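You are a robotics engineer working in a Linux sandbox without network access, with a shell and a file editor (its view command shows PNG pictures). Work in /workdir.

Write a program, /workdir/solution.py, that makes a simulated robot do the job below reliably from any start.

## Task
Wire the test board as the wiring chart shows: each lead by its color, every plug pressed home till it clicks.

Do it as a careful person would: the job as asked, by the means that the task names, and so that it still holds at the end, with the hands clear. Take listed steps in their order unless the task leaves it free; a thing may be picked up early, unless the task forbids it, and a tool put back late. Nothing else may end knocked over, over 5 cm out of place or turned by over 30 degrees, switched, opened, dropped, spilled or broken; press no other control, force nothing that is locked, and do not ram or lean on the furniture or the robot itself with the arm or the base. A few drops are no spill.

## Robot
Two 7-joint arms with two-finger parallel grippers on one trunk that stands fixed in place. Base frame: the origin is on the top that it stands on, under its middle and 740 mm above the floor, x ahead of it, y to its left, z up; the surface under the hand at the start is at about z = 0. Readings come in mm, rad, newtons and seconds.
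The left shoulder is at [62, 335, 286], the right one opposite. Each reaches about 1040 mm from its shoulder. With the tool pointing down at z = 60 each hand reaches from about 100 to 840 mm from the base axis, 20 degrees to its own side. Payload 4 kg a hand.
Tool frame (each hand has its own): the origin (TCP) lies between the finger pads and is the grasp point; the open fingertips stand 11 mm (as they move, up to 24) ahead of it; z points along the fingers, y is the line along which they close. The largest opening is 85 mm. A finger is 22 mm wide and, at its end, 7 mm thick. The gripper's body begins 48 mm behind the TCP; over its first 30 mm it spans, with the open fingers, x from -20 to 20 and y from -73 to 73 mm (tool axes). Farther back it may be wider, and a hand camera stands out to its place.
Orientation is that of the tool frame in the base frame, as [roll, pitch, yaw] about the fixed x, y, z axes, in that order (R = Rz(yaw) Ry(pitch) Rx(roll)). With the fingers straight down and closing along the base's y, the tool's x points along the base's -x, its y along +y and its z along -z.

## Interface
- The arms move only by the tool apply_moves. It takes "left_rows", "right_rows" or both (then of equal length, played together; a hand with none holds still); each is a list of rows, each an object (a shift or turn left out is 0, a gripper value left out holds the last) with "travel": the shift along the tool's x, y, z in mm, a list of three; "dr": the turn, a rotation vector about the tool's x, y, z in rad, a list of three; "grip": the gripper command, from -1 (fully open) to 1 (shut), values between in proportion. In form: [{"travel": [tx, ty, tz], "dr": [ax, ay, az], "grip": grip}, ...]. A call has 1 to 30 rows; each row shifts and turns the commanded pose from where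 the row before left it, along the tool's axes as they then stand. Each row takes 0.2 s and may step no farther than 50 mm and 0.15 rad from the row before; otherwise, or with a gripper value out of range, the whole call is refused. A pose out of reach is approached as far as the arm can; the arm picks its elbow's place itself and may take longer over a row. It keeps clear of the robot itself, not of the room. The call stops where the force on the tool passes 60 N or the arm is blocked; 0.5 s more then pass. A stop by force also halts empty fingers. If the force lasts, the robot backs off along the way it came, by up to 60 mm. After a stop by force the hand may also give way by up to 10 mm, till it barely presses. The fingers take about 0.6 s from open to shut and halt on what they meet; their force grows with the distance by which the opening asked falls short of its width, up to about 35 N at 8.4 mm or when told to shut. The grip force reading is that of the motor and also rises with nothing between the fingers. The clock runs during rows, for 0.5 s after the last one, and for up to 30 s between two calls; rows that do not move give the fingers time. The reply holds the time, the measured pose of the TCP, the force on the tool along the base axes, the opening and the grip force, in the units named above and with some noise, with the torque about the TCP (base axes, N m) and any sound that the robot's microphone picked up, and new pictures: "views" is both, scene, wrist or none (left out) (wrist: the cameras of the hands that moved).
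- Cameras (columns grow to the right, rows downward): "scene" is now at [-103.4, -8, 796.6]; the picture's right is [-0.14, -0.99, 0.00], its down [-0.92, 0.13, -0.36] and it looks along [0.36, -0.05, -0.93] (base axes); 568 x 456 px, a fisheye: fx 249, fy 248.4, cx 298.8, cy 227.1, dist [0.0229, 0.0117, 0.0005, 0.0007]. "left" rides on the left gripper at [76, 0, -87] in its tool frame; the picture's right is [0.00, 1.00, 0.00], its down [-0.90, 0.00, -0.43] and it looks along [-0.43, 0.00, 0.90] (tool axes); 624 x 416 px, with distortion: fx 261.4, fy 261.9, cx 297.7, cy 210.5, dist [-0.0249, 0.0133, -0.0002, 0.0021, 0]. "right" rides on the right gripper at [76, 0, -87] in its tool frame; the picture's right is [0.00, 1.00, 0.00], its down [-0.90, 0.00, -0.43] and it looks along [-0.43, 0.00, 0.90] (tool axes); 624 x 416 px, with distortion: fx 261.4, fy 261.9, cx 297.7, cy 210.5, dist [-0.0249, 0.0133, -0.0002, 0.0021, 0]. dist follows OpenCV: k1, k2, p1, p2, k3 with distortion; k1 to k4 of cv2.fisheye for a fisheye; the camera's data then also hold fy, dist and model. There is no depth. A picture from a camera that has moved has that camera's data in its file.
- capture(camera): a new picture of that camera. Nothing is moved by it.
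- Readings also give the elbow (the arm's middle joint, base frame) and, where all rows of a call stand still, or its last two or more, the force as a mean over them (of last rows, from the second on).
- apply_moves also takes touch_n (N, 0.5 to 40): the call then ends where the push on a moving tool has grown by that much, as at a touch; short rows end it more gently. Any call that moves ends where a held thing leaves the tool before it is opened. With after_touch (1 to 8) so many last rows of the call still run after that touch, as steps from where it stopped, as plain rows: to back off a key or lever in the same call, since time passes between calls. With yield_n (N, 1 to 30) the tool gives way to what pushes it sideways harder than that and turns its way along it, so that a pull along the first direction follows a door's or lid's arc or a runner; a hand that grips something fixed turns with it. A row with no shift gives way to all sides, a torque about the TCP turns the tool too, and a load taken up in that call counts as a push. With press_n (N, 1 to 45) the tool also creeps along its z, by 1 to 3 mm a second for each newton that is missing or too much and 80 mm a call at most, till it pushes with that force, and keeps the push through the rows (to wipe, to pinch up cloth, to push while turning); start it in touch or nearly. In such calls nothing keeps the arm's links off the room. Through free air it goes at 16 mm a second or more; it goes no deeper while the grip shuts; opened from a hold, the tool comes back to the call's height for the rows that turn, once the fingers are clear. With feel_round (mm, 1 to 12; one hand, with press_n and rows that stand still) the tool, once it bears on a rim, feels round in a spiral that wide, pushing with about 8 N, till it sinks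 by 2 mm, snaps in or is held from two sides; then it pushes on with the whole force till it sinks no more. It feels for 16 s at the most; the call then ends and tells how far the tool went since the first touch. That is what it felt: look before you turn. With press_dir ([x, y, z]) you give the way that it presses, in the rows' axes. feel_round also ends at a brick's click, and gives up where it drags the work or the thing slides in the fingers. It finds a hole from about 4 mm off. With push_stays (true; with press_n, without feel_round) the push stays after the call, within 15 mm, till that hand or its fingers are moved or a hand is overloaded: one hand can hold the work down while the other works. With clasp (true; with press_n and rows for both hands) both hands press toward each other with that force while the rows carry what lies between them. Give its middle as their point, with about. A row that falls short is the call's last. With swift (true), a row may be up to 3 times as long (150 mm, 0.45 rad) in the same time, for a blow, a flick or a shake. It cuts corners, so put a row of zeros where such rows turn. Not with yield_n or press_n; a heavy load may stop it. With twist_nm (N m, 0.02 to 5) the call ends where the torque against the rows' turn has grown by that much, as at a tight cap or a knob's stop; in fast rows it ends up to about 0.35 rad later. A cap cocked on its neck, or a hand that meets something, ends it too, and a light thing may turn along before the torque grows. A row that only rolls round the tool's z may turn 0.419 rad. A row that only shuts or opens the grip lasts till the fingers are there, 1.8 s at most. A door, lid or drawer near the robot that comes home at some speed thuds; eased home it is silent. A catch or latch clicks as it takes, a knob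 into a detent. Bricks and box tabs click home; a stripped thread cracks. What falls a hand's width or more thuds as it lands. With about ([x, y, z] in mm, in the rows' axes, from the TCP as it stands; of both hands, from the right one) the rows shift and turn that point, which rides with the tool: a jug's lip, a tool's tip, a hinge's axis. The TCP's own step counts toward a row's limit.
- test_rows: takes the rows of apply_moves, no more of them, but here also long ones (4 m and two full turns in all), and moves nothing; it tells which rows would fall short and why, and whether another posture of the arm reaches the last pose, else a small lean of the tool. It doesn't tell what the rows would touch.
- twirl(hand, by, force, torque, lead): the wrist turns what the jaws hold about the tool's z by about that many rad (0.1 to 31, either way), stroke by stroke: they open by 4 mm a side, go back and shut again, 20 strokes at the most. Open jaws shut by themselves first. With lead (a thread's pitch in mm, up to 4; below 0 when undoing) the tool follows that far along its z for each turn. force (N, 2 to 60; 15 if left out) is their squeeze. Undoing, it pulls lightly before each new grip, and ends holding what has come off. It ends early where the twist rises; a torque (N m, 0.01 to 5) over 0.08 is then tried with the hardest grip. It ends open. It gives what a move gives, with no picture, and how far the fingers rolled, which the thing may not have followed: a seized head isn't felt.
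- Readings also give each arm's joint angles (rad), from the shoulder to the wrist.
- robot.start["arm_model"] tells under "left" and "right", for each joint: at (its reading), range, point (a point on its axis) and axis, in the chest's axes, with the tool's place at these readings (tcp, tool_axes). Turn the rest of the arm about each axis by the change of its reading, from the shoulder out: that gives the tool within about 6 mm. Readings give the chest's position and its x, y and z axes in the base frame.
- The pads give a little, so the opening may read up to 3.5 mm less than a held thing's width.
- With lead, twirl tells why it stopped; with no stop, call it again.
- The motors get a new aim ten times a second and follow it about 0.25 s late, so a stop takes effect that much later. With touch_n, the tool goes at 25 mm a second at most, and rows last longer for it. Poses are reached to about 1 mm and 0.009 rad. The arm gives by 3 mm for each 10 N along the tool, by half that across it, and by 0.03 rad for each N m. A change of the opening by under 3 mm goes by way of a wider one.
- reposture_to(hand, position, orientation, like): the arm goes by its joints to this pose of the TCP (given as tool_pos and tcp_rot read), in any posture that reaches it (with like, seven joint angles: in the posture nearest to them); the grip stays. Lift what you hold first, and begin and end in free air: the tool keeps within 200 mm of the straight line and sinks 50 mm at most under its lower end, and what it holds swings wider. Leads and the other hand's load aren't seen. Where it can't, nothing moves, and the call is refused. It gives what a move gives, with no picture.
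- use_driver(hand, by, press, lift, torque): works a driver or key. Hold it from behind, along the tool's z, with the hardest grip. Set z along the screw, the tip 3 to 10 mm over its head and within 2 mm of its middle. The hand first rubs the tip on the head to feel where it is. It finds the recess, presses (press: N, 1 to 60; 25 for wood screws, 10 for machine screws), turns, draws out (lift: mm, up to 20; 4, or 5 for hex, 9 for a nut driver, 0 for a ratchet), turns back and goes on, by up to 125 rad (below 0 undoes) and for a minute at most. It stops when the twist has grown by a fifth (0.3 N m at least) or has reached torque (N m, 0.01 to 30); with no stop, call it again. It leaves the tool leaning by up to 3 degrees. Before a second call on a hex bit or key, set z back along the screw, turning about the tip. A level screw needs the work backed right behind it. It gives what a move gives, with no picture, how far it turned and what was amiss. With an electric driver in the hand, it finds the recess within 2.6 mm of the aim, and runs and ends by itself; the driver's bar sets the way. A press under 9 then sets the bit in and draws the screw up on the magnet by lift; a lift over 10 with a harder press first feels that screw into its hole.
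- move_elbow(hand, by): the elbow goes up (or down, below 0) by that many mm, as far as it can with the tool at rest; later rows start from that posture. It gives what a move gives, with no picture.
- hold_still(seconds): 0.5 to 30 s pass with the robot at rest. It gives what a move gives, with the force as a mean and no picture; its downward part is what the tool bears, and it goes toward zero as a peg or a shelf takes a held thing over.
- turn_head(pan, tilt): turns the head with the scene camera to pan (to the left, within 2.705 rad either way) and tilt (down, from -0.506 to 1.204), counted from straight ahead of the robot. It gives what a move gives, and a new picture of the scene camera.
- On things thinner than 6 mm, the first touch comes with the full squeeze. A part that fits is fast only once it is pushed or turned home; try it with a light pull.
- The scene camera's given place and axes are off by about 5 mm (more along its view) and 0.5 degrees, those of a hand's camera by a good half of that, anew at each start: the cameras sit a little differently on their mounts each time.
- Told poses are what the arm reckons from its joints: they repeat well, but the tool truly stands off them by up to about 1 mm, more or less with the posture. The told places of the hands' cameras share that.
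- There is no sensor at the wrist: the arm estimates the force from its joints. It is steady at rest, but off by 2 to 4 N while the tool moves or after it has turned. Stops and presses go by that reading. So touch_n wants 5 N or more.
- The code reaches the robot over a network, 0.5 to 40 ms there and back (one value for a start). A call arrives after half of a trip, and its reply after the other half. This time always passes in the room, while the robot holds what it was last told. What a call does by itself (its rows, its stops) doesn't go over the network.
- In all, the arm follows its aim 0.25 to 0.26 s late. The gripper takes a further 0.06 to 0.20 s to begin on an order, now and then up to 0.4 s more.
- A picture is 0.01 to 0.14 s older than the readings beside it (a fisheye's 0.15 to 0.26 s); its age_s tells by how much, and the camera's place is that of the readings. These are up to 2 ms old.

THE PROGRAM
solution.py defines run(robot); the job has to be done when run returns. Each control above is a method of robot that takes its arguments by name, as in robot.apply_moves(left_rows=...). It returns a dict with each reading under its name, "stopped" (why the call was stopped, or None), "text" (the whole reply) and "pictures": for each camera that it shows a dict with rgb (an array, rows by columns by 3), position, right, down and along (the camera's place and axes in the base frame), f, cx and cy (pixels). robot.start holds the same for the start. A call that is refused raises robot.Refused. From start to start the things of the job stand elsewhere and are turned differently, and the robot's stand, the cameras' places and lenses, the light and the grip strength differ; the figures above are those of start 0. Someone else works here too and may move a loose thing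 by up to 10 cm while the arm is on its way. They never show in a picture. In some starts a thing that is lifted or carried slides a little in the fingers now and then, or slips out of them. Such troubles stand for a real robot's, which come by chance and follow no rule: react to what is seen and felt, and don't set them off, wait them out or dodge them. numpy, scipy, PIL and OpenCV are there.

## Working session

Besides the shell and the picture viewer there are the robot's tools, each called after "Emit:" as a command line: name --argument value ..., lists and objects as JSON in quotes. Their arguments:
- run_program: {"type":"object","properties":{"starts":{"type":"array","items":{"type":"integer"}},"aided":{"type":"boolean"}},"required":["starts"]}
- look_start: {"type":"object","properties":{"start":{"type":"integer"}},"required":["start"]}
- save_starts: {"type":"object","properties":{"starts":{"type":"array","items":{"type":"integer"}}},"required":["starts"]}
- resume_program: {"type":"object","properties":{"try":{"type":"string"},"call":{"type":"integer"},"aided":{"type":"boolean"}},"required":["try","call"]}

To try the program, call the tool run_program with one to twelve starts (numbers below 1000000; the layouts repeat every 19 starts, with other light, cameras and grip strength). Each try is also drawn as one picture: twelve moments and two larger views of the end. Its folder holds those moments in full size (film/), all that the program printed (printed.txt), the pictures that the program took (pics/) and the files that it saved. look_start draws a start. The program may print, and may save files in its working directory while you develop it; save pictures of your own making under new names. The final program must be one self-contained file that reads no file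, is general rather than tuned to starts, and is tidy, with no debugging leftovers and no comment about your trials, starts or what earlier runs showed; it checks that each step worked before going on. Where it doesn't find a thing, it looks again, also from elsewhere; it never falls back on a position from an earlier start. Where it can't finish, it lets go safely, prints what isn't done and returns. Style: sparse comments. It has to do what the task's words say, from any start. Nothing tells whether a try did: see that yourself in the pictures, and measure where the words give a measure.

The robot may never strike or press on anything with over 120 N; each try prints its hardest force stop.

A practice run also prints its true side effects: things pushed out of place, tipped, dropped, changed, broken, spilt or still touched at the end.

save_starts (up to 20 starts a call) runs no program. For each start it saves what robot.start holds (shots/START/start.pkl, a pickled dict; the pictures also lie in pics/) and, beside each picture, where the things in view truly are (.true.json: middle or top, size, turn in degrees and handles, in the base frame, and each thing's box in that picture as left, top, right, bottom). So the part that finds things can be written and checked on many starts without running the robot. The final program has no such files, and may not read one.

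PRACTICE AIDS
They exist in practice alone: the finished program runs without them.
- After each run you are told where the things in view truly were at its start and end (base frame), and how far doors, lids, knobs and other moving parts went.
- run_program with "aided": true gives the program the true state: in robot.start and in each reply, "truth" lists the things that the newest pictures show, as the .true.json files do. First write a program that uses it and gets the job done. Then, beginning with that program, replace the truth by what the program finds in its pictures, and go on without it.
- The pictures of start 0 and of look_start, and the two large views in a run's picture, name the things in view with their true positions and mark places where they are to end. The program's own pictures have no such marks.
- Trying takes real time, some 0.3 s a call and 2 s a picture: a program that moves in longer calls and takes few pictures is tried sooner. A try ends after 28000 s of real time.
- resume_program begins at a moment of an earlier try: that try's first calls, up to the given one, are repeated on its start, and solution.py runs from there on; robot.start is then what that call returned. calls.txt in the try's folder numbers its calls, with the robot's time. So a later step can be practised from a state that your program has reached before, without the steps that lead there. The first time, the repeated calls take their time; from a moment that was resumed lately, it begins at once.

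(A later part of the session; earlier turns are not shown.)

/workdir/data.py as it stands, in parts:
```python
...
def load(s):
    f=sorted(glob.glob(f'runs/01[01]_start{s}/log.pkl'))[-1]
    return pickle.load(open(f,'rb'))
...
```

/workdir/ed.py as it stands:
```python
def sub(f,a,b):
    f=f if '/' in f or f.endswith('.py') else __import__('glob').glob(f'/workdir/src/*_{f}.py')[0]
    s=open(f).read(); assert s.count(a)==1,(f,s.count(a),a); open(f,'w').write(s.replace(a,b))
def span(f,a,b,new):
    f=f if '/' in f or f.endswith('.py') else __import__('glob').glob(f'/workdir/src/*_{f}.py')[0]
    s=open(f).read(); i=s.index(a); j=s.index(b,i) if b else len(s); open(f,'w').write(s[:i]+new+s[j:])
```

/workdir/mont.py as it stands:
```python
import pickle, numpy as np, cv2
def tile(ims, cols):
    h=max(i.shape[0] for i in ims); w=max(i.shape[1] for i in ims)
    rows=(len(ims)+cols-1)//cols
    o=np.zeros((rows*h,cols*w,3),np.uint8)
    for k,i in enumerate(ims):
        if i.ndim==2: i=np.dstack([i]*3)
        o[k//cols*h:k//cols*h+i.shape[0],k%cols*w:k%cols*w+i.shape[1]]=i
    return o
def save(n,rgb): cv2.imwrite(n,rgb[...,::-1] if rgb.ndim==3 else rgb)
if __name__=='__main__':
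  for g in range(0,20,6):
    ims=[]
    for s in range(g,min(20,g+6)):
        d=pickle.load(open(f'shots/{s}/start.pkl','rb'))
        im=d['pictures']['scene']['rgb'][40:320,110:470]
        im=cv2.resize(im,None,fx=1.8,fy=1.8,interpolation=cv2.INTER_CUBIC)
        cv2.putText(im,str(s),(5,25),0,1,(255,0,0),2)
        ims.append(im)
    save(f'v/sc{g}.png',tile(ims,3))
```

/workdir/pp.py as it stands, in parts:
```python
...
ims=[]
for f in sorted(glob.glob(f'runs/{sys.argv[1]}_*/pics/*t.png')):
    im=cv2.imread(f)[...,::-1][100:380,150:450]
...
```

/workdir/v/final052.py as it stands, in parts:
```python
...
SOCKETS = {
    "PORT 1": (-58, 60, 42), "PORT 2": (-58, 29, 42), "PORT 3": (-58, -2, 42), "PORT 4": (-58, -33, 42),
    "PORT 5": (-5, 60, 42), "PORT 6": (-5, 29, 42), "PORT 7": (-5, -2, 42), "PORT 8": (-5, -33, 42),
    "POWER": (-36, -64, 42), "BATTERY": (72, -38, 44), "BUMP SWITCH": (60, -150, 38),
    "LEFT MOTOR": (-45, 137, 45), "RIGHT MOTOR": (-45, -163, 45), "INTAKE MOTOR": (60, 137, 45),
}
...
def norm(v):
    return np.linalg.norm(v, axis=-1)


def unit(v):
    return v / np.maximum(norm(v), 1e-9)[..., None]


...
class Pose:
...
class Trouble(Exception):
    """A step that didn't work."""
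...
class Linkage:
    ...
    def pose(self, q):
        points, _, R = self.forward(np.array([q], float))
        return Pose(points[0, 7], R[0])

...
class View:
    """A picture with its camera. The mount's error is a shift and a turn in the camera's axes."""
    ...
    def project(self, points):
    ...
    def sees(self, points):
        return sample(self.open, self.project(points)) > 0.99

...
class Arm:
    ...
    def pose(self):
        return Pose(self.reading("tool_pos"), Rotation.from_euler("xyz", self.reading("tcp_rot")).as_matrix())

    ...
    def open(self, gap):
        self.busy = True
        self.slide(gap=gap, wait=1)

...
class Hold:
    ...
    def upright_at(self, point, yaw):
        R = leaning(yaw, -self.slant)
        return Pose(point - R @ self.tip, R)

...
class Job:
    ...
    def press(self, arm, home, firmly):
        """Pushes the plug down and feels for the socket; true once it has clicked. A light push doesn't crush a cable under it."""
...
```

View /workdir/v/a.png

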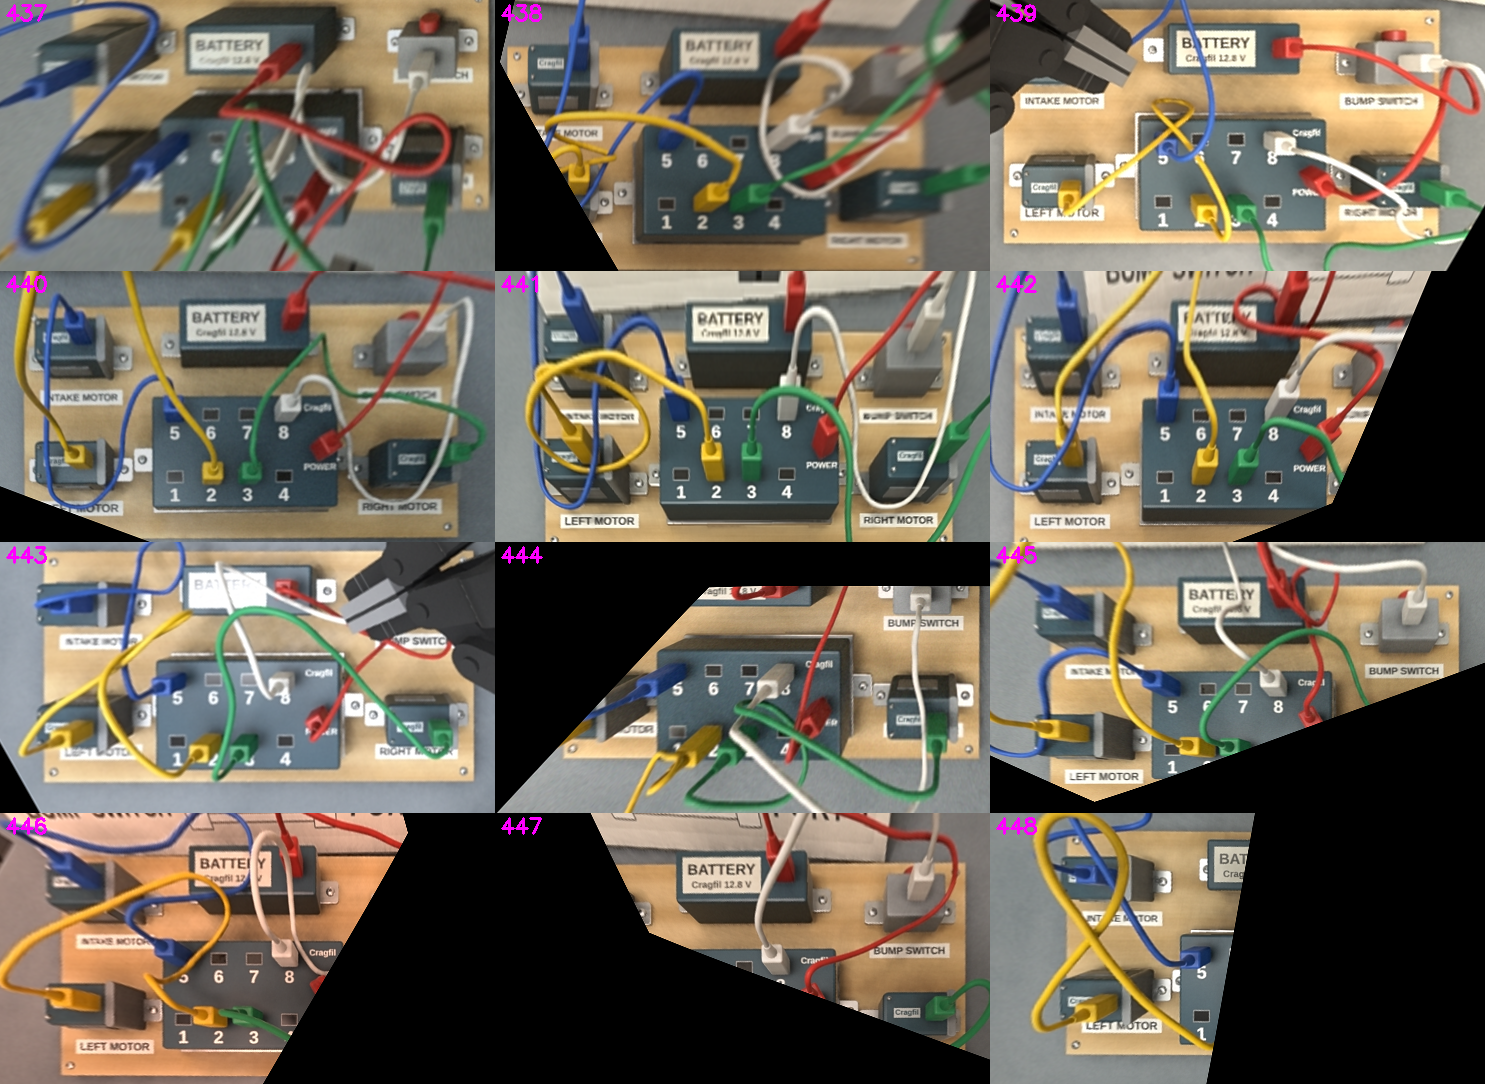

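```bash
cd /workdir && cat > ends2.py <<'E'
import sys,glob,json,cv2,numpy as np
from mont import tile,save
import importlib.util
spec=importlib.util.spec_from_file_location('s','v/final052.py'); S=importlib.util.module_from_spec(spec); spec.loader.exec_module(S)
def view(f):
    d=json.load(open(f[:-3]+'json')); d['rgb']=np.ascontiguousarray(cv2.imread(f)[...,::-1]); return S.View(d),d['rgb']
num=lambda f:int(f.split('/')[-1].split('_')[0])
def crop(v,raw,p,size=110,span=26):
    e=S.unit(v.pose.p-p); r=S.unit(np.cross(S.Z,e)); u=np.cross(e,r)
    a,b=np.mgrid[span:-span:size*1j,-span:span:size*1j]
    return cv2.remap(raw,np.float32(v.project(p+a[...,None]*u+b[...,None]*r)),None,cv2.INTER_CUBIC)
def pics(run): return sorted(glob.glob(run+'/pics/*t.png'),key=num)
B={0:(360,-20),1:(360,-20),2:(360,-20),3:(360,-20),4:(360,80),5:(360,80),6:(260,-70),7:(360,-20),8:(360,80),9:(310,-70),10:(360,80),11:(360,30),15:(360,80),16:(360,80),17:(360,80),18:(360,80)}
if __name__=='__main__':
  rows=[]
  for run in sorted(glob.glob('runs/'+sys.argv[1])):
    st=int(run.split('start')[1]); b=S.Pose((*B[st%19],0)); V=[]
    for f in pics(run)[::-1]:
        v,raw=view(f)
        if v.pose.p[2]<215 and V[2:]: break
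        V.append((v,raw))
    row=[]
    for name in ('BATTERY','POWER','LEFT MOTOR','PORT 2','RIGHT MOTOR','PORT 3','INTAKE MOTOR','PORT 5','BUMP SWITCH','PORT 8'):
        p=b(S.SOCKETS[name])+6*S.Z
        v,raw=max([x for x in V if x[0].sees(p) and x[0].project(p)[1]<250] or V,key=lambda x:S.norm((x[0].pose.p-p)[:2])/S.norm(x[0].pose.p-p)**2)
        row.append(crop(v,raw,p))
    cv2.putText(row[0],str(st),(2,14),0,.5,(255,0,255),2); rows.append(np.hstack(row))
  save('v/a.png',np.vstack(rows))
E
python3 ends2.py '052_*'; python3 - <<'E'
from ends2 import *
p=np.array([432,42,50.]); ims=[]
for f in pics('runs/052_start442'):
    v,raw=view(f)
    if num(f)>120 and v.sees(p) and (v.project(p)[1]<260) and S.norm(v.pose.p-p)<380:
        im=crop(v,raw,p,150,34); cv2.putText(im,str(num(f)),(2,14),0,.5,(255,0,255),2); ims.append(im)
print(len(ims)); save('v/b.png',tile(ims[:20]+ims[-20:],10))
E
tail -50 runs/052_start442/calls.txt | awk '{printf "%s:%s:%s ",$1,$2,substr($4,1,1)}'
```

```text
47
710:1495.3:a 711:1496.2:a 712:1497.5:a 713:1500.2:a 714:1501.0:a 715:1504.0:r 716:1507.3:r 717:1508.1:a 718:1509.7:a 719:1510.5:a 720:1511.3:a 721:1513.9:a 722:1516.2:a 723:1517.7:a 724:1519.1:a 725:1520.8:a 726:1522.7:a 727:1523.9:a 728:1524.8:a 729:1526.3:a 730:1528.9:a 731:1530.2:a 732:1531.6:r 733:1532.3:a 734:1536.0:r 735:1536.7:a 736:1539.3:r 737:1540.0:a 738:1541.6:r 739:1542.4:a 740:1544.3:r 741:1546.1:r 742:1546.8:a 743:1549.6:r 744:1552.1:r 745:1552.8:a 746:1554.5:r 747:1555.3:a 748:1558.6:r 749:1559.3:a 750:1564.1:r 751:1568.6:r 752:1569.3:a 753:1571.1:a 754:1574.2:r 755:1576.8:r 756:1579.4:r 757:1581.8:r 758:1584.1:r 759:1585.9:a 
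```

View /workdir/v/a.png

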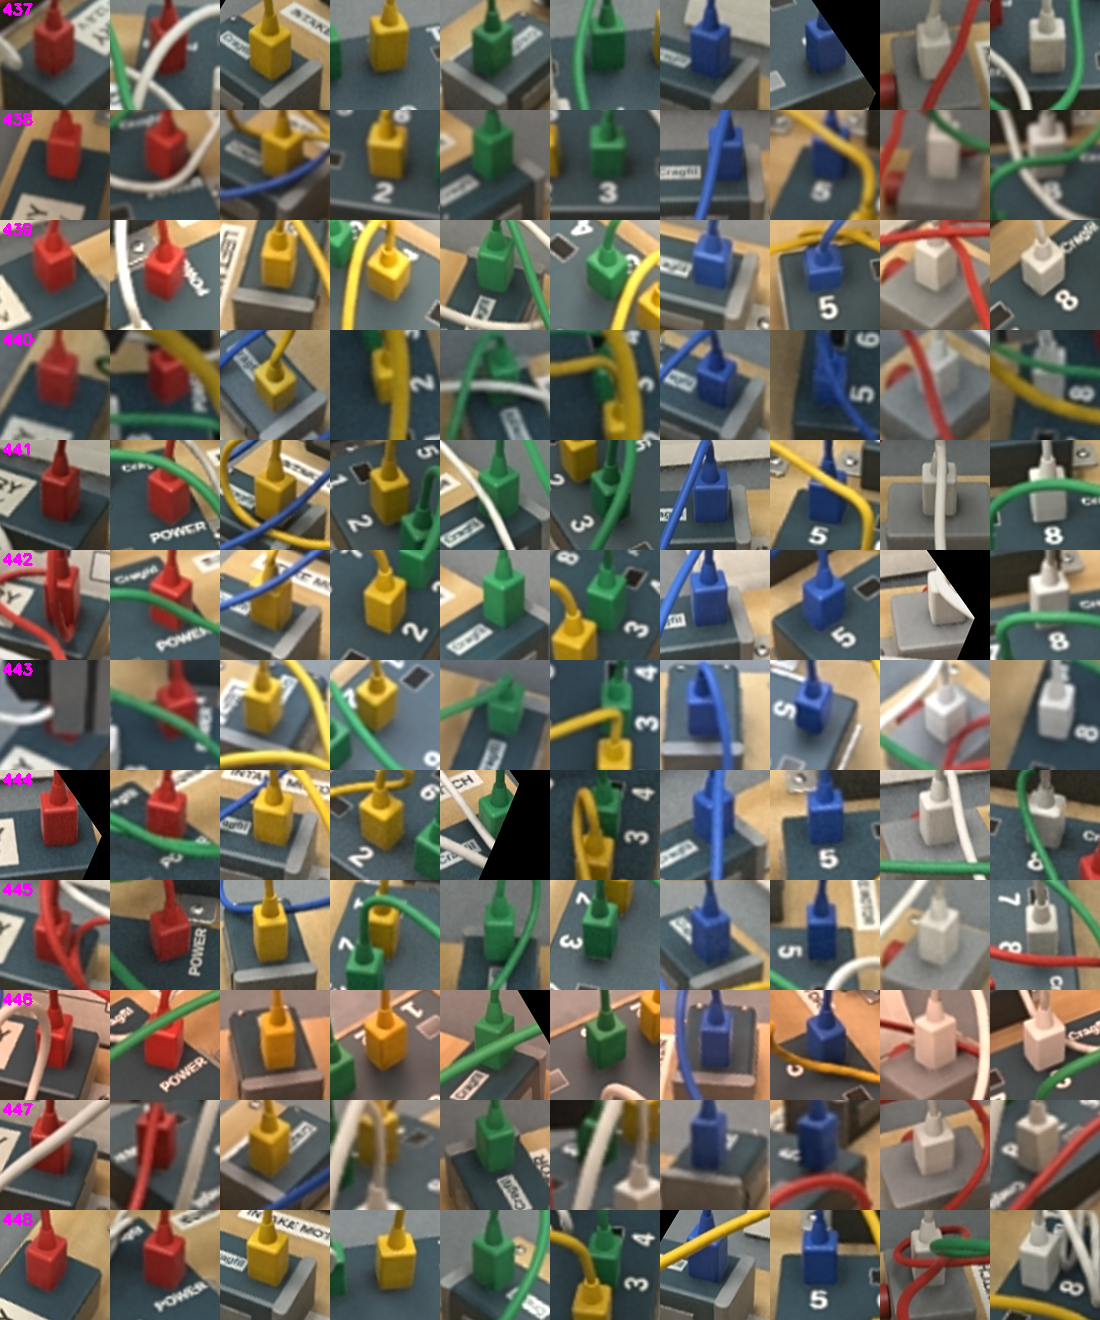

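View /workdir/v/b.png

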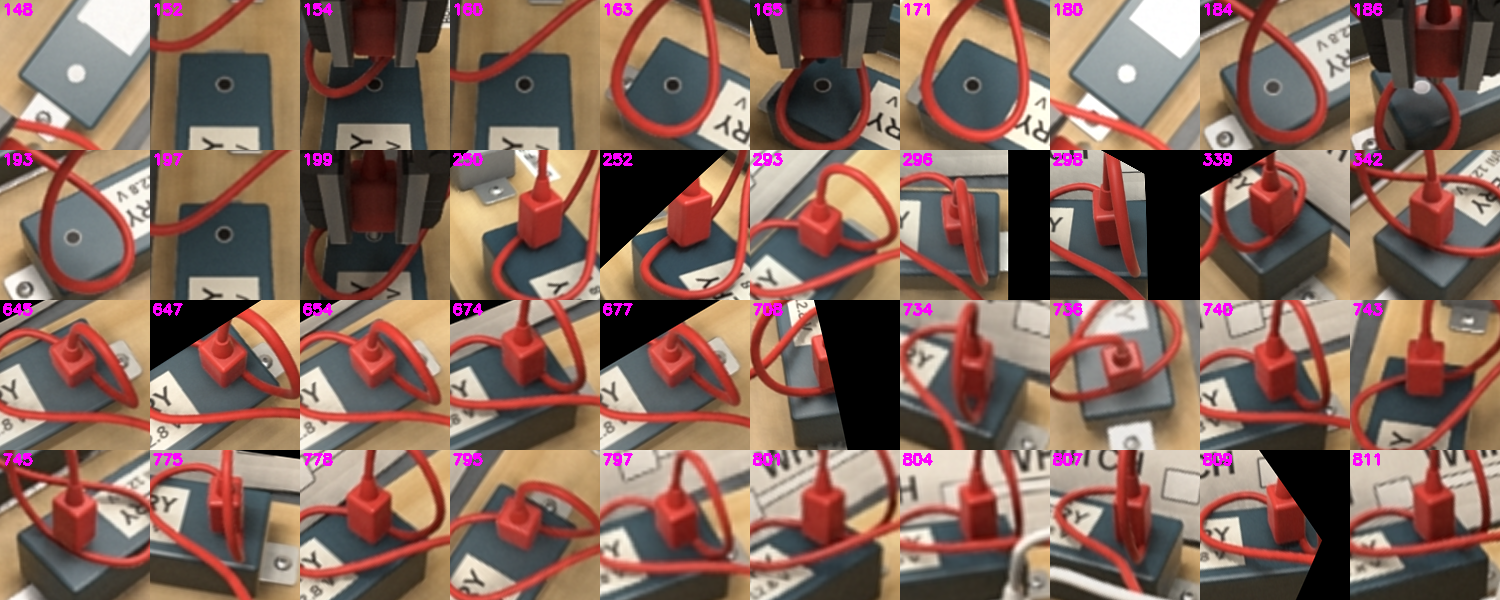

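```bash
cd /workdir && python3 - <<'E'
from ed import sub
sub('job','''        self.proud = set()''','''        self.balked = set()  # sockets into which no light push got the plug
        self.proud = set()''')
sub('job','''            if self.press(arm, arm.hold.upright_at(socket - depth * Z, yaw), firmly=len(tried) > 3):
''','''            firmly = name in self.balked and len(tried) > 3
            if self.press(arm, arm.hold.upright_at(socket - depth * Z, yaw), firmly):
                if firmly:
                    print(f"The plug in {name} took a firm push: a cable may lie under it.")
''')
sub('job','''        raise Trouble(f"the plug didn't click''','''        self.balked.add(name)
        raise Trouble(f"the plug didn't click''')
E
python3 final.py && cp solution.py v/final053.py && cp -r src v/src053 && diff v/final052.py solution.py
```

```text
1969 lines; longest 141
1413a1414
>         self.balked = set()  # sockets into which no light push got the plug
1745c1746,1749
<             if self.press(arm, arm.hold.upright_at(socket - depth * Z, yaw), firmly=len(tried) > 3):
---
>             firmly = name in self.balked and len(tried) > 3
>             if self.press(arm, arm.hold.upright_at(socket - depth * Z, yaw), firmly):
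>                 if firmly:
>                     print(f"The plug in {name} took a firm push: a cable may lie under it.")
1788a1793
>         self.balked.add(name)
```

Emit:
run_program --starts '[449,450,451,452,453,454,455,461,463,466]' --aided false

```text
start 449: the program ran to its end; ended at 1171 s after 600 calls; force stops 0; side effects: none; picture: runs/053_start449/film.png
truly, at the start (base frame, mm): red lead middle [291.0, -208.0, 3.0]; red plug middle [177.0, -206.0, 7.0], turned -80.0 degrees; red plug middle [184.0, -248.0, 7.0], turned -80.0 degrees; yellow lead middle [237.0, 213.0, 13.0]; yellow plug middle [161.0, 286.0, 7.0], turned -119.0 degrees; yellow plug middle [141.0, 249.0, 7.0], turned -119.0 degrees; green lead middle [514.0, -171.0, 3.0]; green plug middle [401.0, -151.0, 7.0], turned -90.0 degrees; green plug middle [401.0, -193.0, 7.0], turned -90.0 degrees; blue lead middle [359.0, 356.0, 3.0]; blue plug middle [244.0, 352.0, 7.0], turned -78.0 degrees; blue plug middle [253.0, 311.0, 7.0], turned -78.0 degrees; white lead middle [326.0, -357.0, 3.0]; white plug middle [224.0, -304.0, 7.0], turned -107.0 degrees; white plug middle [212.0, -344.0, 7.0], turned -107.0 degrees; wiring chart middle [598.0, 129.0, 133.0], turned -95.0 degrees
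truly, at the end (base frame, mm): red lead middle [419.0, -10.0, 82.0]; red plug middle [324.0, 16.0, 55.0], turned -150.0 degrees; red plug middle [432.0, 43.0, 56.0], turned 180.0 degrees; yellow lead middle [304.0, 157.0, 78.0]; yellow plug middle [302.0, 109.0, 53.0], turned 90.0 degrees; yellow plug middle [315.0, 217.0, 56.0], turned 90.0 degrees; green lead middle [327.0, 5.0, 95.0]; blue lead middle [361.0, 233.0, 98.0]; blue plug middle [420.0, 217.0, 56.0], turned 89.0 degrees; blue plug middle [355.0, 140.0, 53.0], turned 90.0 degrees; white lead middle [413.0, 1.0, 141.0]; white plug middle [355.0, 48.0, 53.0], turned -90.0 degrees; green gear middle [240.0, 650.0, 6.0], turned 46.0 degrees; red gear middle [240.0, 555.0, 6.0], turned 97.0 degrees; brass pinion middle [320.0, 660.0, 12.0], turned 29.0 degrees; black pinion middle [320.0, 600.0, 6.0], turned 80.0 degrees
The white lead: the fingers met something above the plug.
The white lead: its plug had to be moved to where a hand can take it.
The yellow lead: its plug had to be moved to where a hand can take it.
All leads are wired as the chart shows.

start 450: the program ran to its end; ended at 994 s after 510 calls; force stops 0; side effects: none; picture: runs/053_start450/film.png
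truly, at the start (base frame, mm): red lead middle [293.0, -241.0, 3.0]; red plug middle [180.0, -239.0, 7.0], turned -81.0 degrees; red plug middle [187.0, -280.0, 7.0], turned -81.0 degrees; yellow lead middle [224.0, 299.0, 3.0]; yellow plug middle [119.0, 254.0, 7.0], turned -58.0 degrees; yellow plug middle [142.0, 218.0, 7.0], turned -58.0 degrees; green lead middle [253.0, -143.0, 3.0]; green plug middle [148.0, -90.0, 7.0], turned -95.0 degrees; green plug middle [144.0, -132.0, 7.0], turned -95.0 degrees; blue lead middle [274.0, 418.0, 3.0]; blue plug middle [170.0, 368.0, 7.0], turned -75.0 degrees; white lead middle [373.0, -433.0, 3.0]; white plug middle [296.0, -348.0, 7.0], turned -128.0 degrees; white plug middle [270.0, -381.0, 7.0], turned -128.0 degrees; wiring chart middle [591.0, 160.0, 133.0], turned -93.0 degrees
truly, at the end (base frame, mm): red lead middle [421.0, -7.0, 72.0]; red plug middle [324.0, 16.0, 54.0], turned -150.0 degrees; red plug middle [432.0, 42.0, 56.0], turned 180.0 degrees; yellow lead middle [258.0, 197.0, 89.0]; yellow plug middle [302.0, 109.0, 53.0], turned -90.0 degrees; yellow plug middle [315.0, 217.0, 56.0], turned 90.0 degrees; green lead middle [349.0, 4.0, 98.0]; blue lead middle [337.0, 213.0, 78.0]; blue plug middle [355.0, 140.0, 53.0], turned -90.0 degrees; white lead middle [366.0, -59.0, 81.0]; white plug middle [355.0, 47.0, 53.0], turned -90.0 degrees; green gear middle [240.0, 650.0, 6.0], turned 46.0 degrees; red gear middle [240.0, 555.0, 6.0], turned 97.0 degrees; brass pinion middle [320.0, 660.0, 12.0], turned 29.0 degrees; black pinion middle [320.0, 600.0, 6.0], turned 80.0 degrees; lift motor middle [325.0, 530.0, 17.0], turned -86.0 degrees
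All leads are wired as the chart shows.

start 451: the program ran to its end; ended at 985 s after 517 calls; force stops 0; side effects: none; picture: runs/053_start451/film.png
truly, at the start (base frame, mm): red lead middle [495.0, -347.0, 3.0]; red plug middle [380.0, -333.0, 7.0], turned -67.0 degrees; red plug middle [396.0, -371.0, 7.0], turned -67.0 degrees; yellow lead middle [240.0, 295.0, 3.0]; yellow plug middle [135.0, 247.0, 7.0], turned -55.0 degrees; yellow plug middle [159.0, 212.0, 7.0], turned -55.0 degrees; green lead middle [302.0, -252.0, 3.0]; green plug middle [186.0, -241.0, 7.0], turned -79.0 degrees; green plug middle [194.0, -283.0, 7.0], turned -79.0 degrees; blue lead middle [446.0, 356.0, 3.0]; blue plug middle [336.0, 325.0, 7.0], turned -64.0 degrees; blue plug middle [354.0, 287.0, 7.0], turned -64.0 degrees; white lead middle [323.0, -539.0, 3.0]; white plug middle [248.0, -451.0, 7.0], turned -129.0 degrees; wiring chart middle [592.0, -113.0, 133.0], turned -83.0 degrees
truly, at the end (base frame, mm): red lead middle [405.0, -68.0, 70.0]; red plug middle [324.0, -84.0, 54.0], turned -149.0 degrees; red plug middle [432.0, -57.0, 56.0], turned 180.0 degrees; yellow lead middle [255.0, 80.0, 73.0]; yellow plug middle [302.0, 9.0, 53.0], turned -90.0 degrees; yellow plug middle [315.0, 117.0, 56.0], turned 89.0 degrees; green lead middle [346.0, -99.0, 106.0]; blue lead middle [379.0, 137.0, 109.0]; blue plug middle [355.0, 40.0, 53.0], turned -91.0 degrees; white lead middle [341.0, -144.0, 79.0]; white plug middle [355.0, -52.0, 53.0], turned -90.0 degrees; green gear middle [240.0, 550.0, 6.0], turned 46.0 degrees; brass pinion middle [320.0, 560.0, 12.0], turned 29.0 degrees; black pinion middle [320.0, 500.0, 6.0], turned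 80.0 degrees; red gear middle [240.0, 455.0, 6.0], turned 97.0 degrees; lift motor middle [325.0, 430.0, 17.0], turned -86.0 degrees
All leads are wired as the chart shows.

start 452: the program ran to its end; ended at 1361 s after 684 calls; force stops 0; side effects: none; picture: runs/053_start452/film.png
truly, at the start (base frame, mm): red lead middle [457.0, -230.0, 3.0]; red plug middle [345.0, -215.0, 7.0], turned -87.0 degrees; red plug middle [347.0, -257.0, 7.0], turned -87.0 degrees; yellow lead middle [499.0, 380.0, 3.0]; yellow plug middle [391.0, 340.0, 7.0], turned -58.0 degrees; yellow plug middle [412.0, 303.0, 7.0], turned -59.0 degrees; green lead middle [237.0, -111.0, 3.0]; green plug middle [206.0, -18.0, 7.0], turned -82.0 degrees; green plug middle [212.0, -60.0, 7.0], turned -82.0 degrees; blue lead middle [299.0, 336.0, 3.0]; blue plug middle [201.0, 396.0, 7.0], turned -111.0 degrees; blue plug middle [186.0, 357.0, 7.0], turned -111.0 degrees; white lead middle [314.0, -350.0, 3.0]; white plug middle [200.0, -334.0, 7.0], turned -88.0 degrees; white plug middle [202.0, -376.0, 7.0], turned -88.0 degrees; wiring chart middle [608.0, 73.0, 133.0], turned -86.0 degrees
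truly, at the end (base frame, mm): red lead middle [397.0, -31.0, 72.0]; red plug middle [324.0, 16.0, 54.0], turned -150.0 degrees; red plug middle [432.0, 42.0, 56.0], turned -90.0 degrees; yellow lead middle [262.0, 181.0, 130.0]; yellow plug middle [315.0, 217.0, 56.0], turned -90.0 degrees; yellow plug middle [302.0, 110.0, 53.0], turned 90.0 degrees; green lead middle [265.0, -7.0, 52.0]; green plug middle [303.0, 78.0, 53.0], turned 90.0 degrees; green plug middle [315.0, -83.0, 56.0], turned -90.0 degrees; blue lead middle [339.0, 201.0, 68.0]; blue plug middle [355.0, 140.0, 53.0], turned -90.0 degrees; white lead middle [354.0, -16.0, 71.0]; white plug middle [420.0, -70.0, 49.0], turned 90.0 degrees; white plug middle [355.0, 47.0, 53.0], turned -91.0 degrees; green gear middle [240.0, 650.0, 6.0], turned 46.0 degrees; red gear middle [240.0, 555.0, 6.0], turned 97.0 degrees
The white lead: its plug had to be moved to where a hand can take it.
The green lead: it is caught on something.
The green lead: it is caught on something.
The green lead: its plug had to be moved to where a hand can take it.
The green lead: its plug had to be moved to where a hand can take it.
All leads are wired as the chart shows.

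start 453: the program ran to its end; ended at 996 s after 513 calls; force stops 0; side effects: none; picture: runs/053_start453/film.png
truly, at the start (base frame, mm): red lead middle [443.0, -241.0, 3.0]; red plug middle [330.0, -233.0, 7.0], turned -83.0 degrees; red plug middle [334.0, -275.0, 7.0], turned -83.0 degrees; yellow lead middle [272.0, 307.0, 4.0]; yellow plug middle [165.0, 303.0, 7.0], turned -91.0 degrees; yellow plug middle [164.0, 261.0, 7.0], turned -91.0 degrees; green lead middle [351.0, -158.0, 3.0]; green plug middle [235.0, -167.0, 7.0], turned -69.0 degrees; green plug middle [250.0, -206.0, 7.0], turned -69.0 degrees; blue lead middle [263.0, 383.0, 3.0]; white lead middle [274.0, -330.0, 3.0]; white plug middle [160.0, -312.0, 7.0], turned -89.0 degrees; white plug middle [161.0, -354.0, 7.0], turned -89.0 degrees; wiring chart middle [600.0, 68.0, 133.0], turned -89.0 degrees
truly, at the end (base frame, mm): red lead middle [396.0, -32.0, 76.0]; red plug middle [324.0, 16.0, 54.0], turned -150.0 degrees; red plug middle [432.0, 42.0, 56.0], turned -90.0 degrees; yellow lead middle [368.0, 156.0, 100.0]; yellow plug middle [302.0, 109.0, 53.0], turned -90.0 degrees; yellow plug middle [315.0, 217.0, 56.0], turned 90.0 degrees; green lead middle [340.0, -6.0, 108.0]; blue lead middle [347.0, 225.0, 79.0]; blue plug middle [355.0, 140.0, 53.0], turned -90.0 degrees; white lead middle [338.0, -44.0, 79.0]; white plug middle [355.0, 47.0, 53.0], turned -90.0 degrees; green gear middle [240.0, 650.0, 6.0], turned 46.0 degrees; red gear middle [240.0, 555.0, 6.0], turned 97.0 degrees; brass pinion middle [320.0, 660.0, 12.0], turned 29.0 degrees; black pinion middle [320.0, 600.0, 6.0], turned 80.0 degrees; lift motor middle [325.0,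 530.0, 17.0], turned -86.0 degrees
All leads are wired as the chart shows.

start 454: the program ran to its end; ended at 3575 s after 1757 calls; force stops 0; side effects: none; picture: runs/053_start454/film.png
truly, at the start (base frame, mm): red lead middle [463.0, -326.0, 3.0]; red plug middle [376.0, -254.0, 7.0], turned -119.0 degrees; red plug middle [355.0, -291.0, 7.0], turned -119.0 degrees; yellow lead middle [275.0, 347.0, 3.0]; yellow plug middle [160.0, 322.0, 7.0], turned -55.0 degrees; yellow plug middle [184.0, 288.0, 7.0], turned -55.0 degrees; green lead middle [292.0, -150.0, 3.0]; green plug middle [177.0, -131.0, 7.0], turned -83.0 degrees; green plug middle [182.0, -173.0, 7.0], turned -83.0 degrees; blue lead middle [367.0, 411.0, 3.0]; blue plug middle [255.0, 434.0, 7.0], turned -91.0 degrees; blue plug middle [254.0, 392.0, 7.0], turned -91.0 degrees; white lead middle [456.0, -411.0, 3.0]; white plug middle [358.0, -351.0, 7.0], turned -111.0 degrees; white plug middle [343.0, -390.0, 7.0], turned -111.0 degrees; wiring chart middle [610.0, 52.0, 133.0], turned -86.0 degrees
truly, at the end (base frame, mm): red lead middle [406.0, 1.0, 78.0]; red plug middle [432.0, 42.0, 56.0], turned 90.0 degrees; red plug middle [324.0, 16.0, 55.0], turned -118.0 degrees; yellow lead middle [292.0, 250.0, 53.0]; yellow plug middle [360.0, 307.0, 10.0], turned 32.0 degrees; yellow plug middle [315.0, 217.0, 56.0], turned 90.0 degrees; green lead middle [347.0, -209.0, 15.0]; green plug middle [281.0, -109.0, 22.0], turned -95.0 degrees; green plug middle [308.0, -125.0, 26.0], turned 172.0 degrees; blue lead middle [386.0, 219.0, 119.0]; blue plug middle [355.0, 140.0, 53.0], turned -91.0 degrees; white lead middle [346.0, -23.0, 65.0]; white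 plug middle [355.0, 47.0, 53.0], turned 91.0 degrees; white plug middle [420.0, -70.0, 49.0], turned 91.0 degrees; green gear middle [240.0, 650.0, 6.0], turned 46.0 degrees; red gear middle [240.0, 555.0, 6.0], turned 97.0 degrees
The red lead: the plug slipped out of the fingers.
The red lead: its plug had to be moved to where a hand can take it.
The red lead: the hand has no room at the plug.
The blue lead: the plug slipped out of the fingers.
The blue lead: the plug slipped out of the fingers.
The white lead: the plug slipped out of the fingers.
The white lead: its plug had to be moved to where a hand can take it.
The yellow lead: the plug slipped out of the fingers.
The yellow lead: the plug slipped out of the fingers.
The yellow lead: the plug slipped out of the fingers.
The red lead: the fingers didn't close on the plug's sides.
The red lead: the plug slipped out of the fingers.
The green lead: the plug slipped out of the fingers.
The green lead: the plug slipped out of the fingers.
The green lead: the plug slipped out of the fingers.
The yellow lead: the plug slipped out of the fingers.
The yellow lead: the plug slipped out of the fingers.
The yellow lead: the plug slipped out of the fingers.
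The green lead: the plug slipped out of the fingers.
The green lead: the plug slipped out of the fingers.
The green lead: the plug slipped out of the fingers.
The yellow lead: the plug slipped out of the fingers.
The yellow lead: its plug had to be moved to where a hand can take it.
The yellow lead: the plug slipped out of the fingers.
The yellow lead: the plug slipped out of the fingers.
The yellow lead: its plug had to be moved to where a hand can take it.
The green lead: the plug slipped out of the fingers.
The green lead: the plug slipped out of the fingers.
The green lead: the plug slipped out of the fingers.
The green lead: the plug slipped out of the fingers.
The green lead: its plug had to be moved to where a hand can take it.
The green lead: the plug slipped out of the fingers.
Not done: yellow plug in PORT 2, green plug in RIGHT MOTOR, green plug in PORT 3

start 455: the program ran to its end; ended at 1356 s after 662 calls; force stops 0; side effects: none; picture: runs/053_start455/film.png
truly, at the start (base frame, mm): red lead middle [280.0, -275.0, 3.0]; red plug middle [170.0, -245.0, 7.0], turned -95.0 degrees; red plug middle [167.0, -287.0, 7.0], turned -95.0 degrees; yellow lead middle [315.0, 263.0, 27.0]; yellow plug middle [209.0, 276.0, 7.0], turned -80.0 degrees; yellow plug middle [216.0, 234.0, 7.0], turned -80.0 degrees; green lead middle [280.0, -144.0, 3.0]; green plug middle [164.0, -122.0, 7.0], turned -79.0 degrees; green plug middle [172.0, -164.0, 7.0], turned -79.0 degrees; blue lead middle [296.0, 395.0, 3.0]; blue plug middle [184.0, 373.0, 7.0], turned -90.0 degrees; white lead middle [508.0, -298.0, 3.0]; white plug middle [393.0, -301.0, 7.0], turned -78.0 degrees; white plug middle [402.0, -342.0, 7.0], turned -78.0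 degrees; wiring chart middle [602.0, 32.0, 133.0], turned -84.0 degrees
truly, at the end (base frame, mm): red lead middle [422.0, 2.0, 70.0]; yellow lead middle [351.0, 172.0, 75.0]; green lead middle [308.0, 12.0, 70.0]; green plug middle [301.0, 78.0, 53.0], turned 90.0 degrees; green plug middle [315.0, -83.0, 56.0], turned -90.0 degrees; blue lead middle [348.0, 228.0, 80.0]; white lead middle [332.0, 0.0, 68.0]; green gear middle [240.0, 650.0, 6.0], turned 46.0 degrees; red gear middle [240.0, 555.0, 6.0], turned 97.0 degrees; brass pinion middle [320.0, 660.0, 12.0], turned 29.0 degrees; black pinion middle [320.0, 600.0, 6.0], turned 80.0 degrees; lift motor middle [325.0, 530.0, 17.0], turned -86.0 degrees; cover plate middle [410.0, 597.0, 20.0], turned -90.0 degrees; plate rest middle [410.0, 595.0, 7.0], turned -90.0 degrees
The green lead: the plug slipped out of the fingers.
The green lead: its plug had to be moved to where a hand can take it.
The green lead: its plug had to be moved to where a hand can take it.
The green lead: the fingers missed its cable.
All leads are wired as the chart shows.

start 461: the program ran to its end; ended at 1120 s after 565 calls; force stops 0; side effects: none; picture: runs/053_start461/film.png
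truly, at the start (base frame, mm): red lead middle [465.0, -241.0, 3.0]; red plug middle [349.0, -245.0, 7.0], turned -70.0 degrees; red plug middle [364.0, -284.0, 7.0], turned -70.0 degrees; yellow lead middle [335.0, 278.0, 14.0]; yellow plug middle [242.0, 307.0, 7.0], turned -122.0 degrees; yellow plug middle [220.0, 272.0, 7.0], turned -122.0 degrees; green lead middle [228.0, -101.0, 3.0]; green plug middle [159.0, -32.0, 7.0], turned -71.0 degrees; green plug middle [172.0, -71.0, 7.0], turned -71.0 degrees; blue lead middle [342.0, 430.0, 3.0]; blue plug middle [229.0, 449.0, 7.0], turned -89.0 degrees; blue plug middle [230.0, 407.0, 7.0], turned -89.0 degrees; white lead middle [287.0, -264.0, 3.0]; white plug middle [197.0, -188.0, 7.0], turned -106.0 degrees; white plug middle [185.0, -228.0, 7.0], turned -106.0 degrees; wiring chart middle [580.0, 8.0, 133.0], turned -86.0 degrees
truly, at the end (base frame, mm): red lead middle [399.0, -25.0, 73.0]; red plug middle [324.0, 16.0, 54.0], turned -149.0 degrees; red plug middle [432.0, 42.0, 57.0], turned 180.0 degrees; yellow lead middle [368.0, 142.0, 95.0]; yellow plug middle [302.0, 110.0, 53.0], turned -89.0 degrees; yellow plug middle [315.0, 217.0, 56.0], turned 90.0 degrees; green lead middle [345.0, -9.0, 106.0]; green plug middle [302.0, 78.0, 53.0], turned -89.0 degrees; green plug middle [315.0, -83.0, 56.0], turned 90.0 degrees; blue lead middle [337.0, 214.0, 77.0]; white lead middle [362.0, -54.0, 73.0]; white plug middle [355.0, 47.0, 53.0], turned 90.0 degrees; white plug middle [420.0, -70.0, 49.0], turned -90.0 degrees; green gear middle [240.0, 650.0, 6.0], turned 46.0 degrees; red gear middle [240.0, 555.0, 6.0], turned 97.0 degrees; brass pinion middle [320.0, 660.0, 12.0], turned 29.0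 degrees
The white lead: the fingers didn't close on the plug's sides.
The green lead: its plug had to be moved to where a hand can take it.
The green lead: the fingers didn't close on the plug's sides.
All leads are wired as the chart shows.

start 463: the program ran to its end; ended at 1139 s after 572 calls; force stops 0; side effects: none; picture: runs/053_start463/film.png
truly, at the start (base frame, mm): red lead middle [268.0, -340.0, 3.0]; red plug middle [167.0, -286.0, 7.0], turned -105.0 degrees; red plug middle [155.0, -327.0, 7.0], turned -107.0 degrees; yellow lead middle [234.0, 198.0, 3.0]; yellow plug middle [142.0, 229.0, 7.0], turned -126.0 degrees; yellow plug middle [117.0, 195.0, 7.0], turned -126.0 degrees; green lead middle [366.0, -311.0, 3.0]; green plug middle [268.0, -248.0, 7.0], turned -114.0 degrees; green plug middle [255.0, -288.0, 7.0], turned -112.0 degrees; blue lead middle [391.0, 325.0, 3.0]; blue plug middle [285.0, 370.0, 7.0], turned -103.0 degrees; blue plug middle [276.0, 329.0, 7.0], turned -103.0 degrees; white lead middle [410.0, -393.0, 3.0]; white plug middle [296.0, -411.0, 7.0], turned -70.0 degrees; white plug middle [310.0, -451.0, 7.0], turned -70.0 degrees; wiring chart middle [615.0, -119.0, 133.0], turned -93.0 degrees
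truly, at the end (base frame, mm): red lead middle [405.0, -123.0, 77.0]; red plug middle [324.0, -84.0, 54.0], turned -149.0 degrees; yellow lead middle [294.0, 42.0, 75.0]; yellow plug middle [315.0, 117.0, 56.0], turned 90.0 degrees; yellow plug middle [302.0, 9.0, 53.0], turned 90.0 degrees; green lead middle [353.0, -103.0, 96.0]; green plug middle [302.0, -21.0, 53.0], turned 91.0 degrees; green plug middle [315.0, -182.0, 58.0], turned 90.0 degrees; blue lead middle [349.0, 128.0, 80.0]; blue plug middle [355.0, 40.0, 53.0], turned -90.0 degrees; blue plug middle [420.0, 117.0, 56.0], turned 89.0 degrees; white lead middle [344.0, -143.0, 76.0]; white plug middle [355.0, -52.0, 53.0], turned -90.0 degrees; green gear middle [240.0, 550.0, 6.0], turned 46.0 degrees; brass pinion middle [320.0, 560.0, 12.0], turned 29.0 degrees; black pinion middle [320.0, 500.0, 6.0], turned 80.0 degrees
The green lead: the fingers missed its cable.
All leads are wired as the chart shows.

start 466: the program ran to its end; ended at 994 s after 514 calls; force stops 0; side effects: none; picture: runs/053_start466/film.png
truly, at the start (base frame, mm): red lead middle [449.0, -256.0, 3.0]; red plug middle [336.0, -253.0, 7.0], turned -81.0 degrees; red plug middle [342.0, -294.0, 7.0], turned -81.0 degrees; yellow lead middle [263.0, 305.0, 3.0]; yellow plug middle [163.0, 339.0, 7.0], turned -116.0 degrees; yellow plug middle [145.0, 301.0, 7.0], turned -116.0 degrees; green lead middle [463.0, -141.0, 3.0]; green plug middle [345.0, -145.0, 7.0], turned -60.0 degrees; green plug middle [366.0, -182.0, 7.0], turned -60.0 degrees; blue lead middle [427.0, 482.0, 3.0]; blue plug middle [315.0, 459.0, 7.0], turned -68.0 degrees; blue plug middle [331.0, 420.0, 7.0], turned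 -68.0 degrees; white lead middle [248.0, -256.0, 3.0]; white plug middle [137.0, -217.0, 7.0], turned -89.0 degrees; white plug middle [138.0, -259.0, 7.0], turned -89.0 degrees; wiring chart middle [587.0, 157.0, 133.0], turned -94.0 degrees
truly, at the end (base frame, mm): red lead middle [399.0, -27.0, 83.0]; red plug middle [324.0, 16.0, 54.0], turned -150.0 degrees; red plug middle [432.0, 42.0, 56.0], turned -90.0 degrees; yellow lead middle [322.0, 134.0, 68.0]; yellow plug middle [302.0, 109.0, 53.0], turned -90.0 degrees; yellow plug middle [315.0, 217.0, 56.0], turned 90.0 degrees; green lead middle [345.0, -4.0, 99.0]; blue lead middle [423.0, 157.0, 143.0]; blue plug middle [355.0, 140.0, 53.0], turned -90.0 degrees; white lead middle [392.0, -11.0, 148.0]; white plug middle [355.0, 47.0, 53.0], turned -90.0 degrees; green gear middle [240.0, 650.0, 6.0], turned 46.0 degrees; red gear middle [240.0, 555.0, 6.0], turned 97.0 degrees; brass pinion middle [320.0, 660.0, 12.0], turned 29.0 degrees; black pinion middle [320.0, 600.0, 6.0], turned 80.0 degrees; lift motor middle [325.0, 530.0, 17.0], turned -86.0 degrees
All leads are wired as the chart shows.
```

```bash
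cd /workdir && cmp solution.py v/final053.py && echo same; cat ends2.py; ls runs | grep 053; grep -c slipped runs/053_start454/printed.txt; wc -l solution.py
```

```text
same
import sys,glob,json,cv2,numpy as np
from mont import tile,save
import importlib.util
spec=importlib.util.spec_from_file_location('s','v/final052.py'); S=importlib.util.module_from_spec(spec); spec.loader.exec_module(S)
def view(f):
    d=json.load(open(f[:-3]+'json')); d['rgb']=np.ascontiguousarray(cv2.imread(f)[...,::-1]); return S.View(d),d['rgb']
num=lambda f:int(f.split('/')[-1].split('_')[0])
def crop(v,raw,p,size=110,span=26):
    e=S.unit(v.pose.p-p); r=S.unit(np.cross(S.Z,e)); u=np.cross(e,r)
    a,b=np.mgrid[span:-span:size*1j,-span:span:size*1j]
    return cv2.remap(raw,np.float32(v.project(p+a[...,None]*u+b[...,None]*r)),None,cv2.INTER_CUBIC)
def pics(run): return sorted(glob.glob(run+'/pics/*t.png'),key=num)
B={0:(360,-20),1:(360,-20),2:(360,-20),3:(360,-20),4:(360,80),5:(360,80),6:(260,-70),7:(360,-20),8:(360,80),9:(310,-70),10:(360,80),11:(360,30),15:(360,80),16:(360,80),17:(360,80),18:(360,80)}
if __name__=='__main__':
  rows=[]
  for run in sorted(glob.glob('runs/'+sys.argv[1])):
    st=int(run.split('start')[1]); b=S.Pose((*B[st%19],0)); V=[]
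    for f in pics(run)[::-1]:
        v,raw=view(f)
        if v.pose.p[2]<215 and V[2:]: break
        V.append((v,raw))
    row=[]
    for name in ('BATTERY','POWER','LEFT MOTOR','PORT 2','RIGHT MOTOR','PORT 3','INTAKE MOTOR','PORT 5','BUMP SWITCH','PORT 8'):
        p=b(S.SOCKETS[name])+6*S.Z
        v,raw=max([x for x in V if x[0].sees(p) and x[0].project(p)[1]<250] or V,key=lambda x:S.norm((x[0].pose.p-p)[:2])/S.norm(x[0].pose.p-p)**2)
        row.append(crop(v,raw,p))
    cv2.putText(row[0],str(st),(2,14),0,.5,(255,0,255),2); rows.append(np.hstack(row))
  save('v/a.png',np.vstack(rows))
053_start449
053_start450
053_start451
053_start452
053_start453
053_start454
053_start455
053_start461
053_start463
053_start466
25
1968 solution.py
```

```bash
cd /workdir && cat runs/053_start454/printed.txt | head -120; ls runs/053_start454; wc -l runs/053_start454/calls.txt
```

```text
The red lead: the plug slipped out of the fingers.
The red lead: its plug had to be moved to where a hand can take it.
The red lead: the hand has no room at the plug.
The blue lead: the plug slipped out of the fingers.
The blue lead: the plug slipped out of the fingers.
The white lead: the plug slipped out of the fingers.
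The white lead: its plug had to be moved to where a hand can take it.
The yellow lead: the plug slipped out of the fingers.
The yellow lead: the plug slipped out of the fingers.
The yellow lead: the plug slipped out of the fingers.
The red lead: the fingers didn't close on the plug's sides.
The red lead: the plug slipped out of the fingers.
The green lead: the plug slipped out of the fingers.
The green lead: the plug slipped out of the fingers.
The green lead: the plug slipped out of the fingers.
The yellow lead: the plug slipped out of the fingers.
The yellow lead: the plug slipped out of the fingers.
The yellow lead: the plug slipped out of the fingers.
The green lead: the plug slipped out of the fingers.
The green lead: the plug slipped out of the fingers.
The green lead: the plug slipped out of the fingers.
The yellow lead: the plug slipped out of the fingers.
The yellow lead: its plug had to be moved to where a hand can take it.
The yellow lead: the plug slipped out of the fingers.
The yellow lead: the plug slipped out of the fingers.
The yellow lead: its plug had to be moved to where a hand can take it.
The green lead: the plug slipped out of the fingers.
The green lead: the plug slipped out of the fingers.
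The green lead: the plug slipped out of the fingers.
The green lead: the plug slipped out of the fingers.
The green lead: its plug had to be moved to where a hand can take it.
The green lead: the plug slipped out of the fingers.
Not done: yellow plug in PORT 2, green plug in RIGHT MOTOR, green plug in PORT 3
calls.txt
film
film.png
pics
printed.txt
solution.py
1757 runs/053_start454/calls.txt
```

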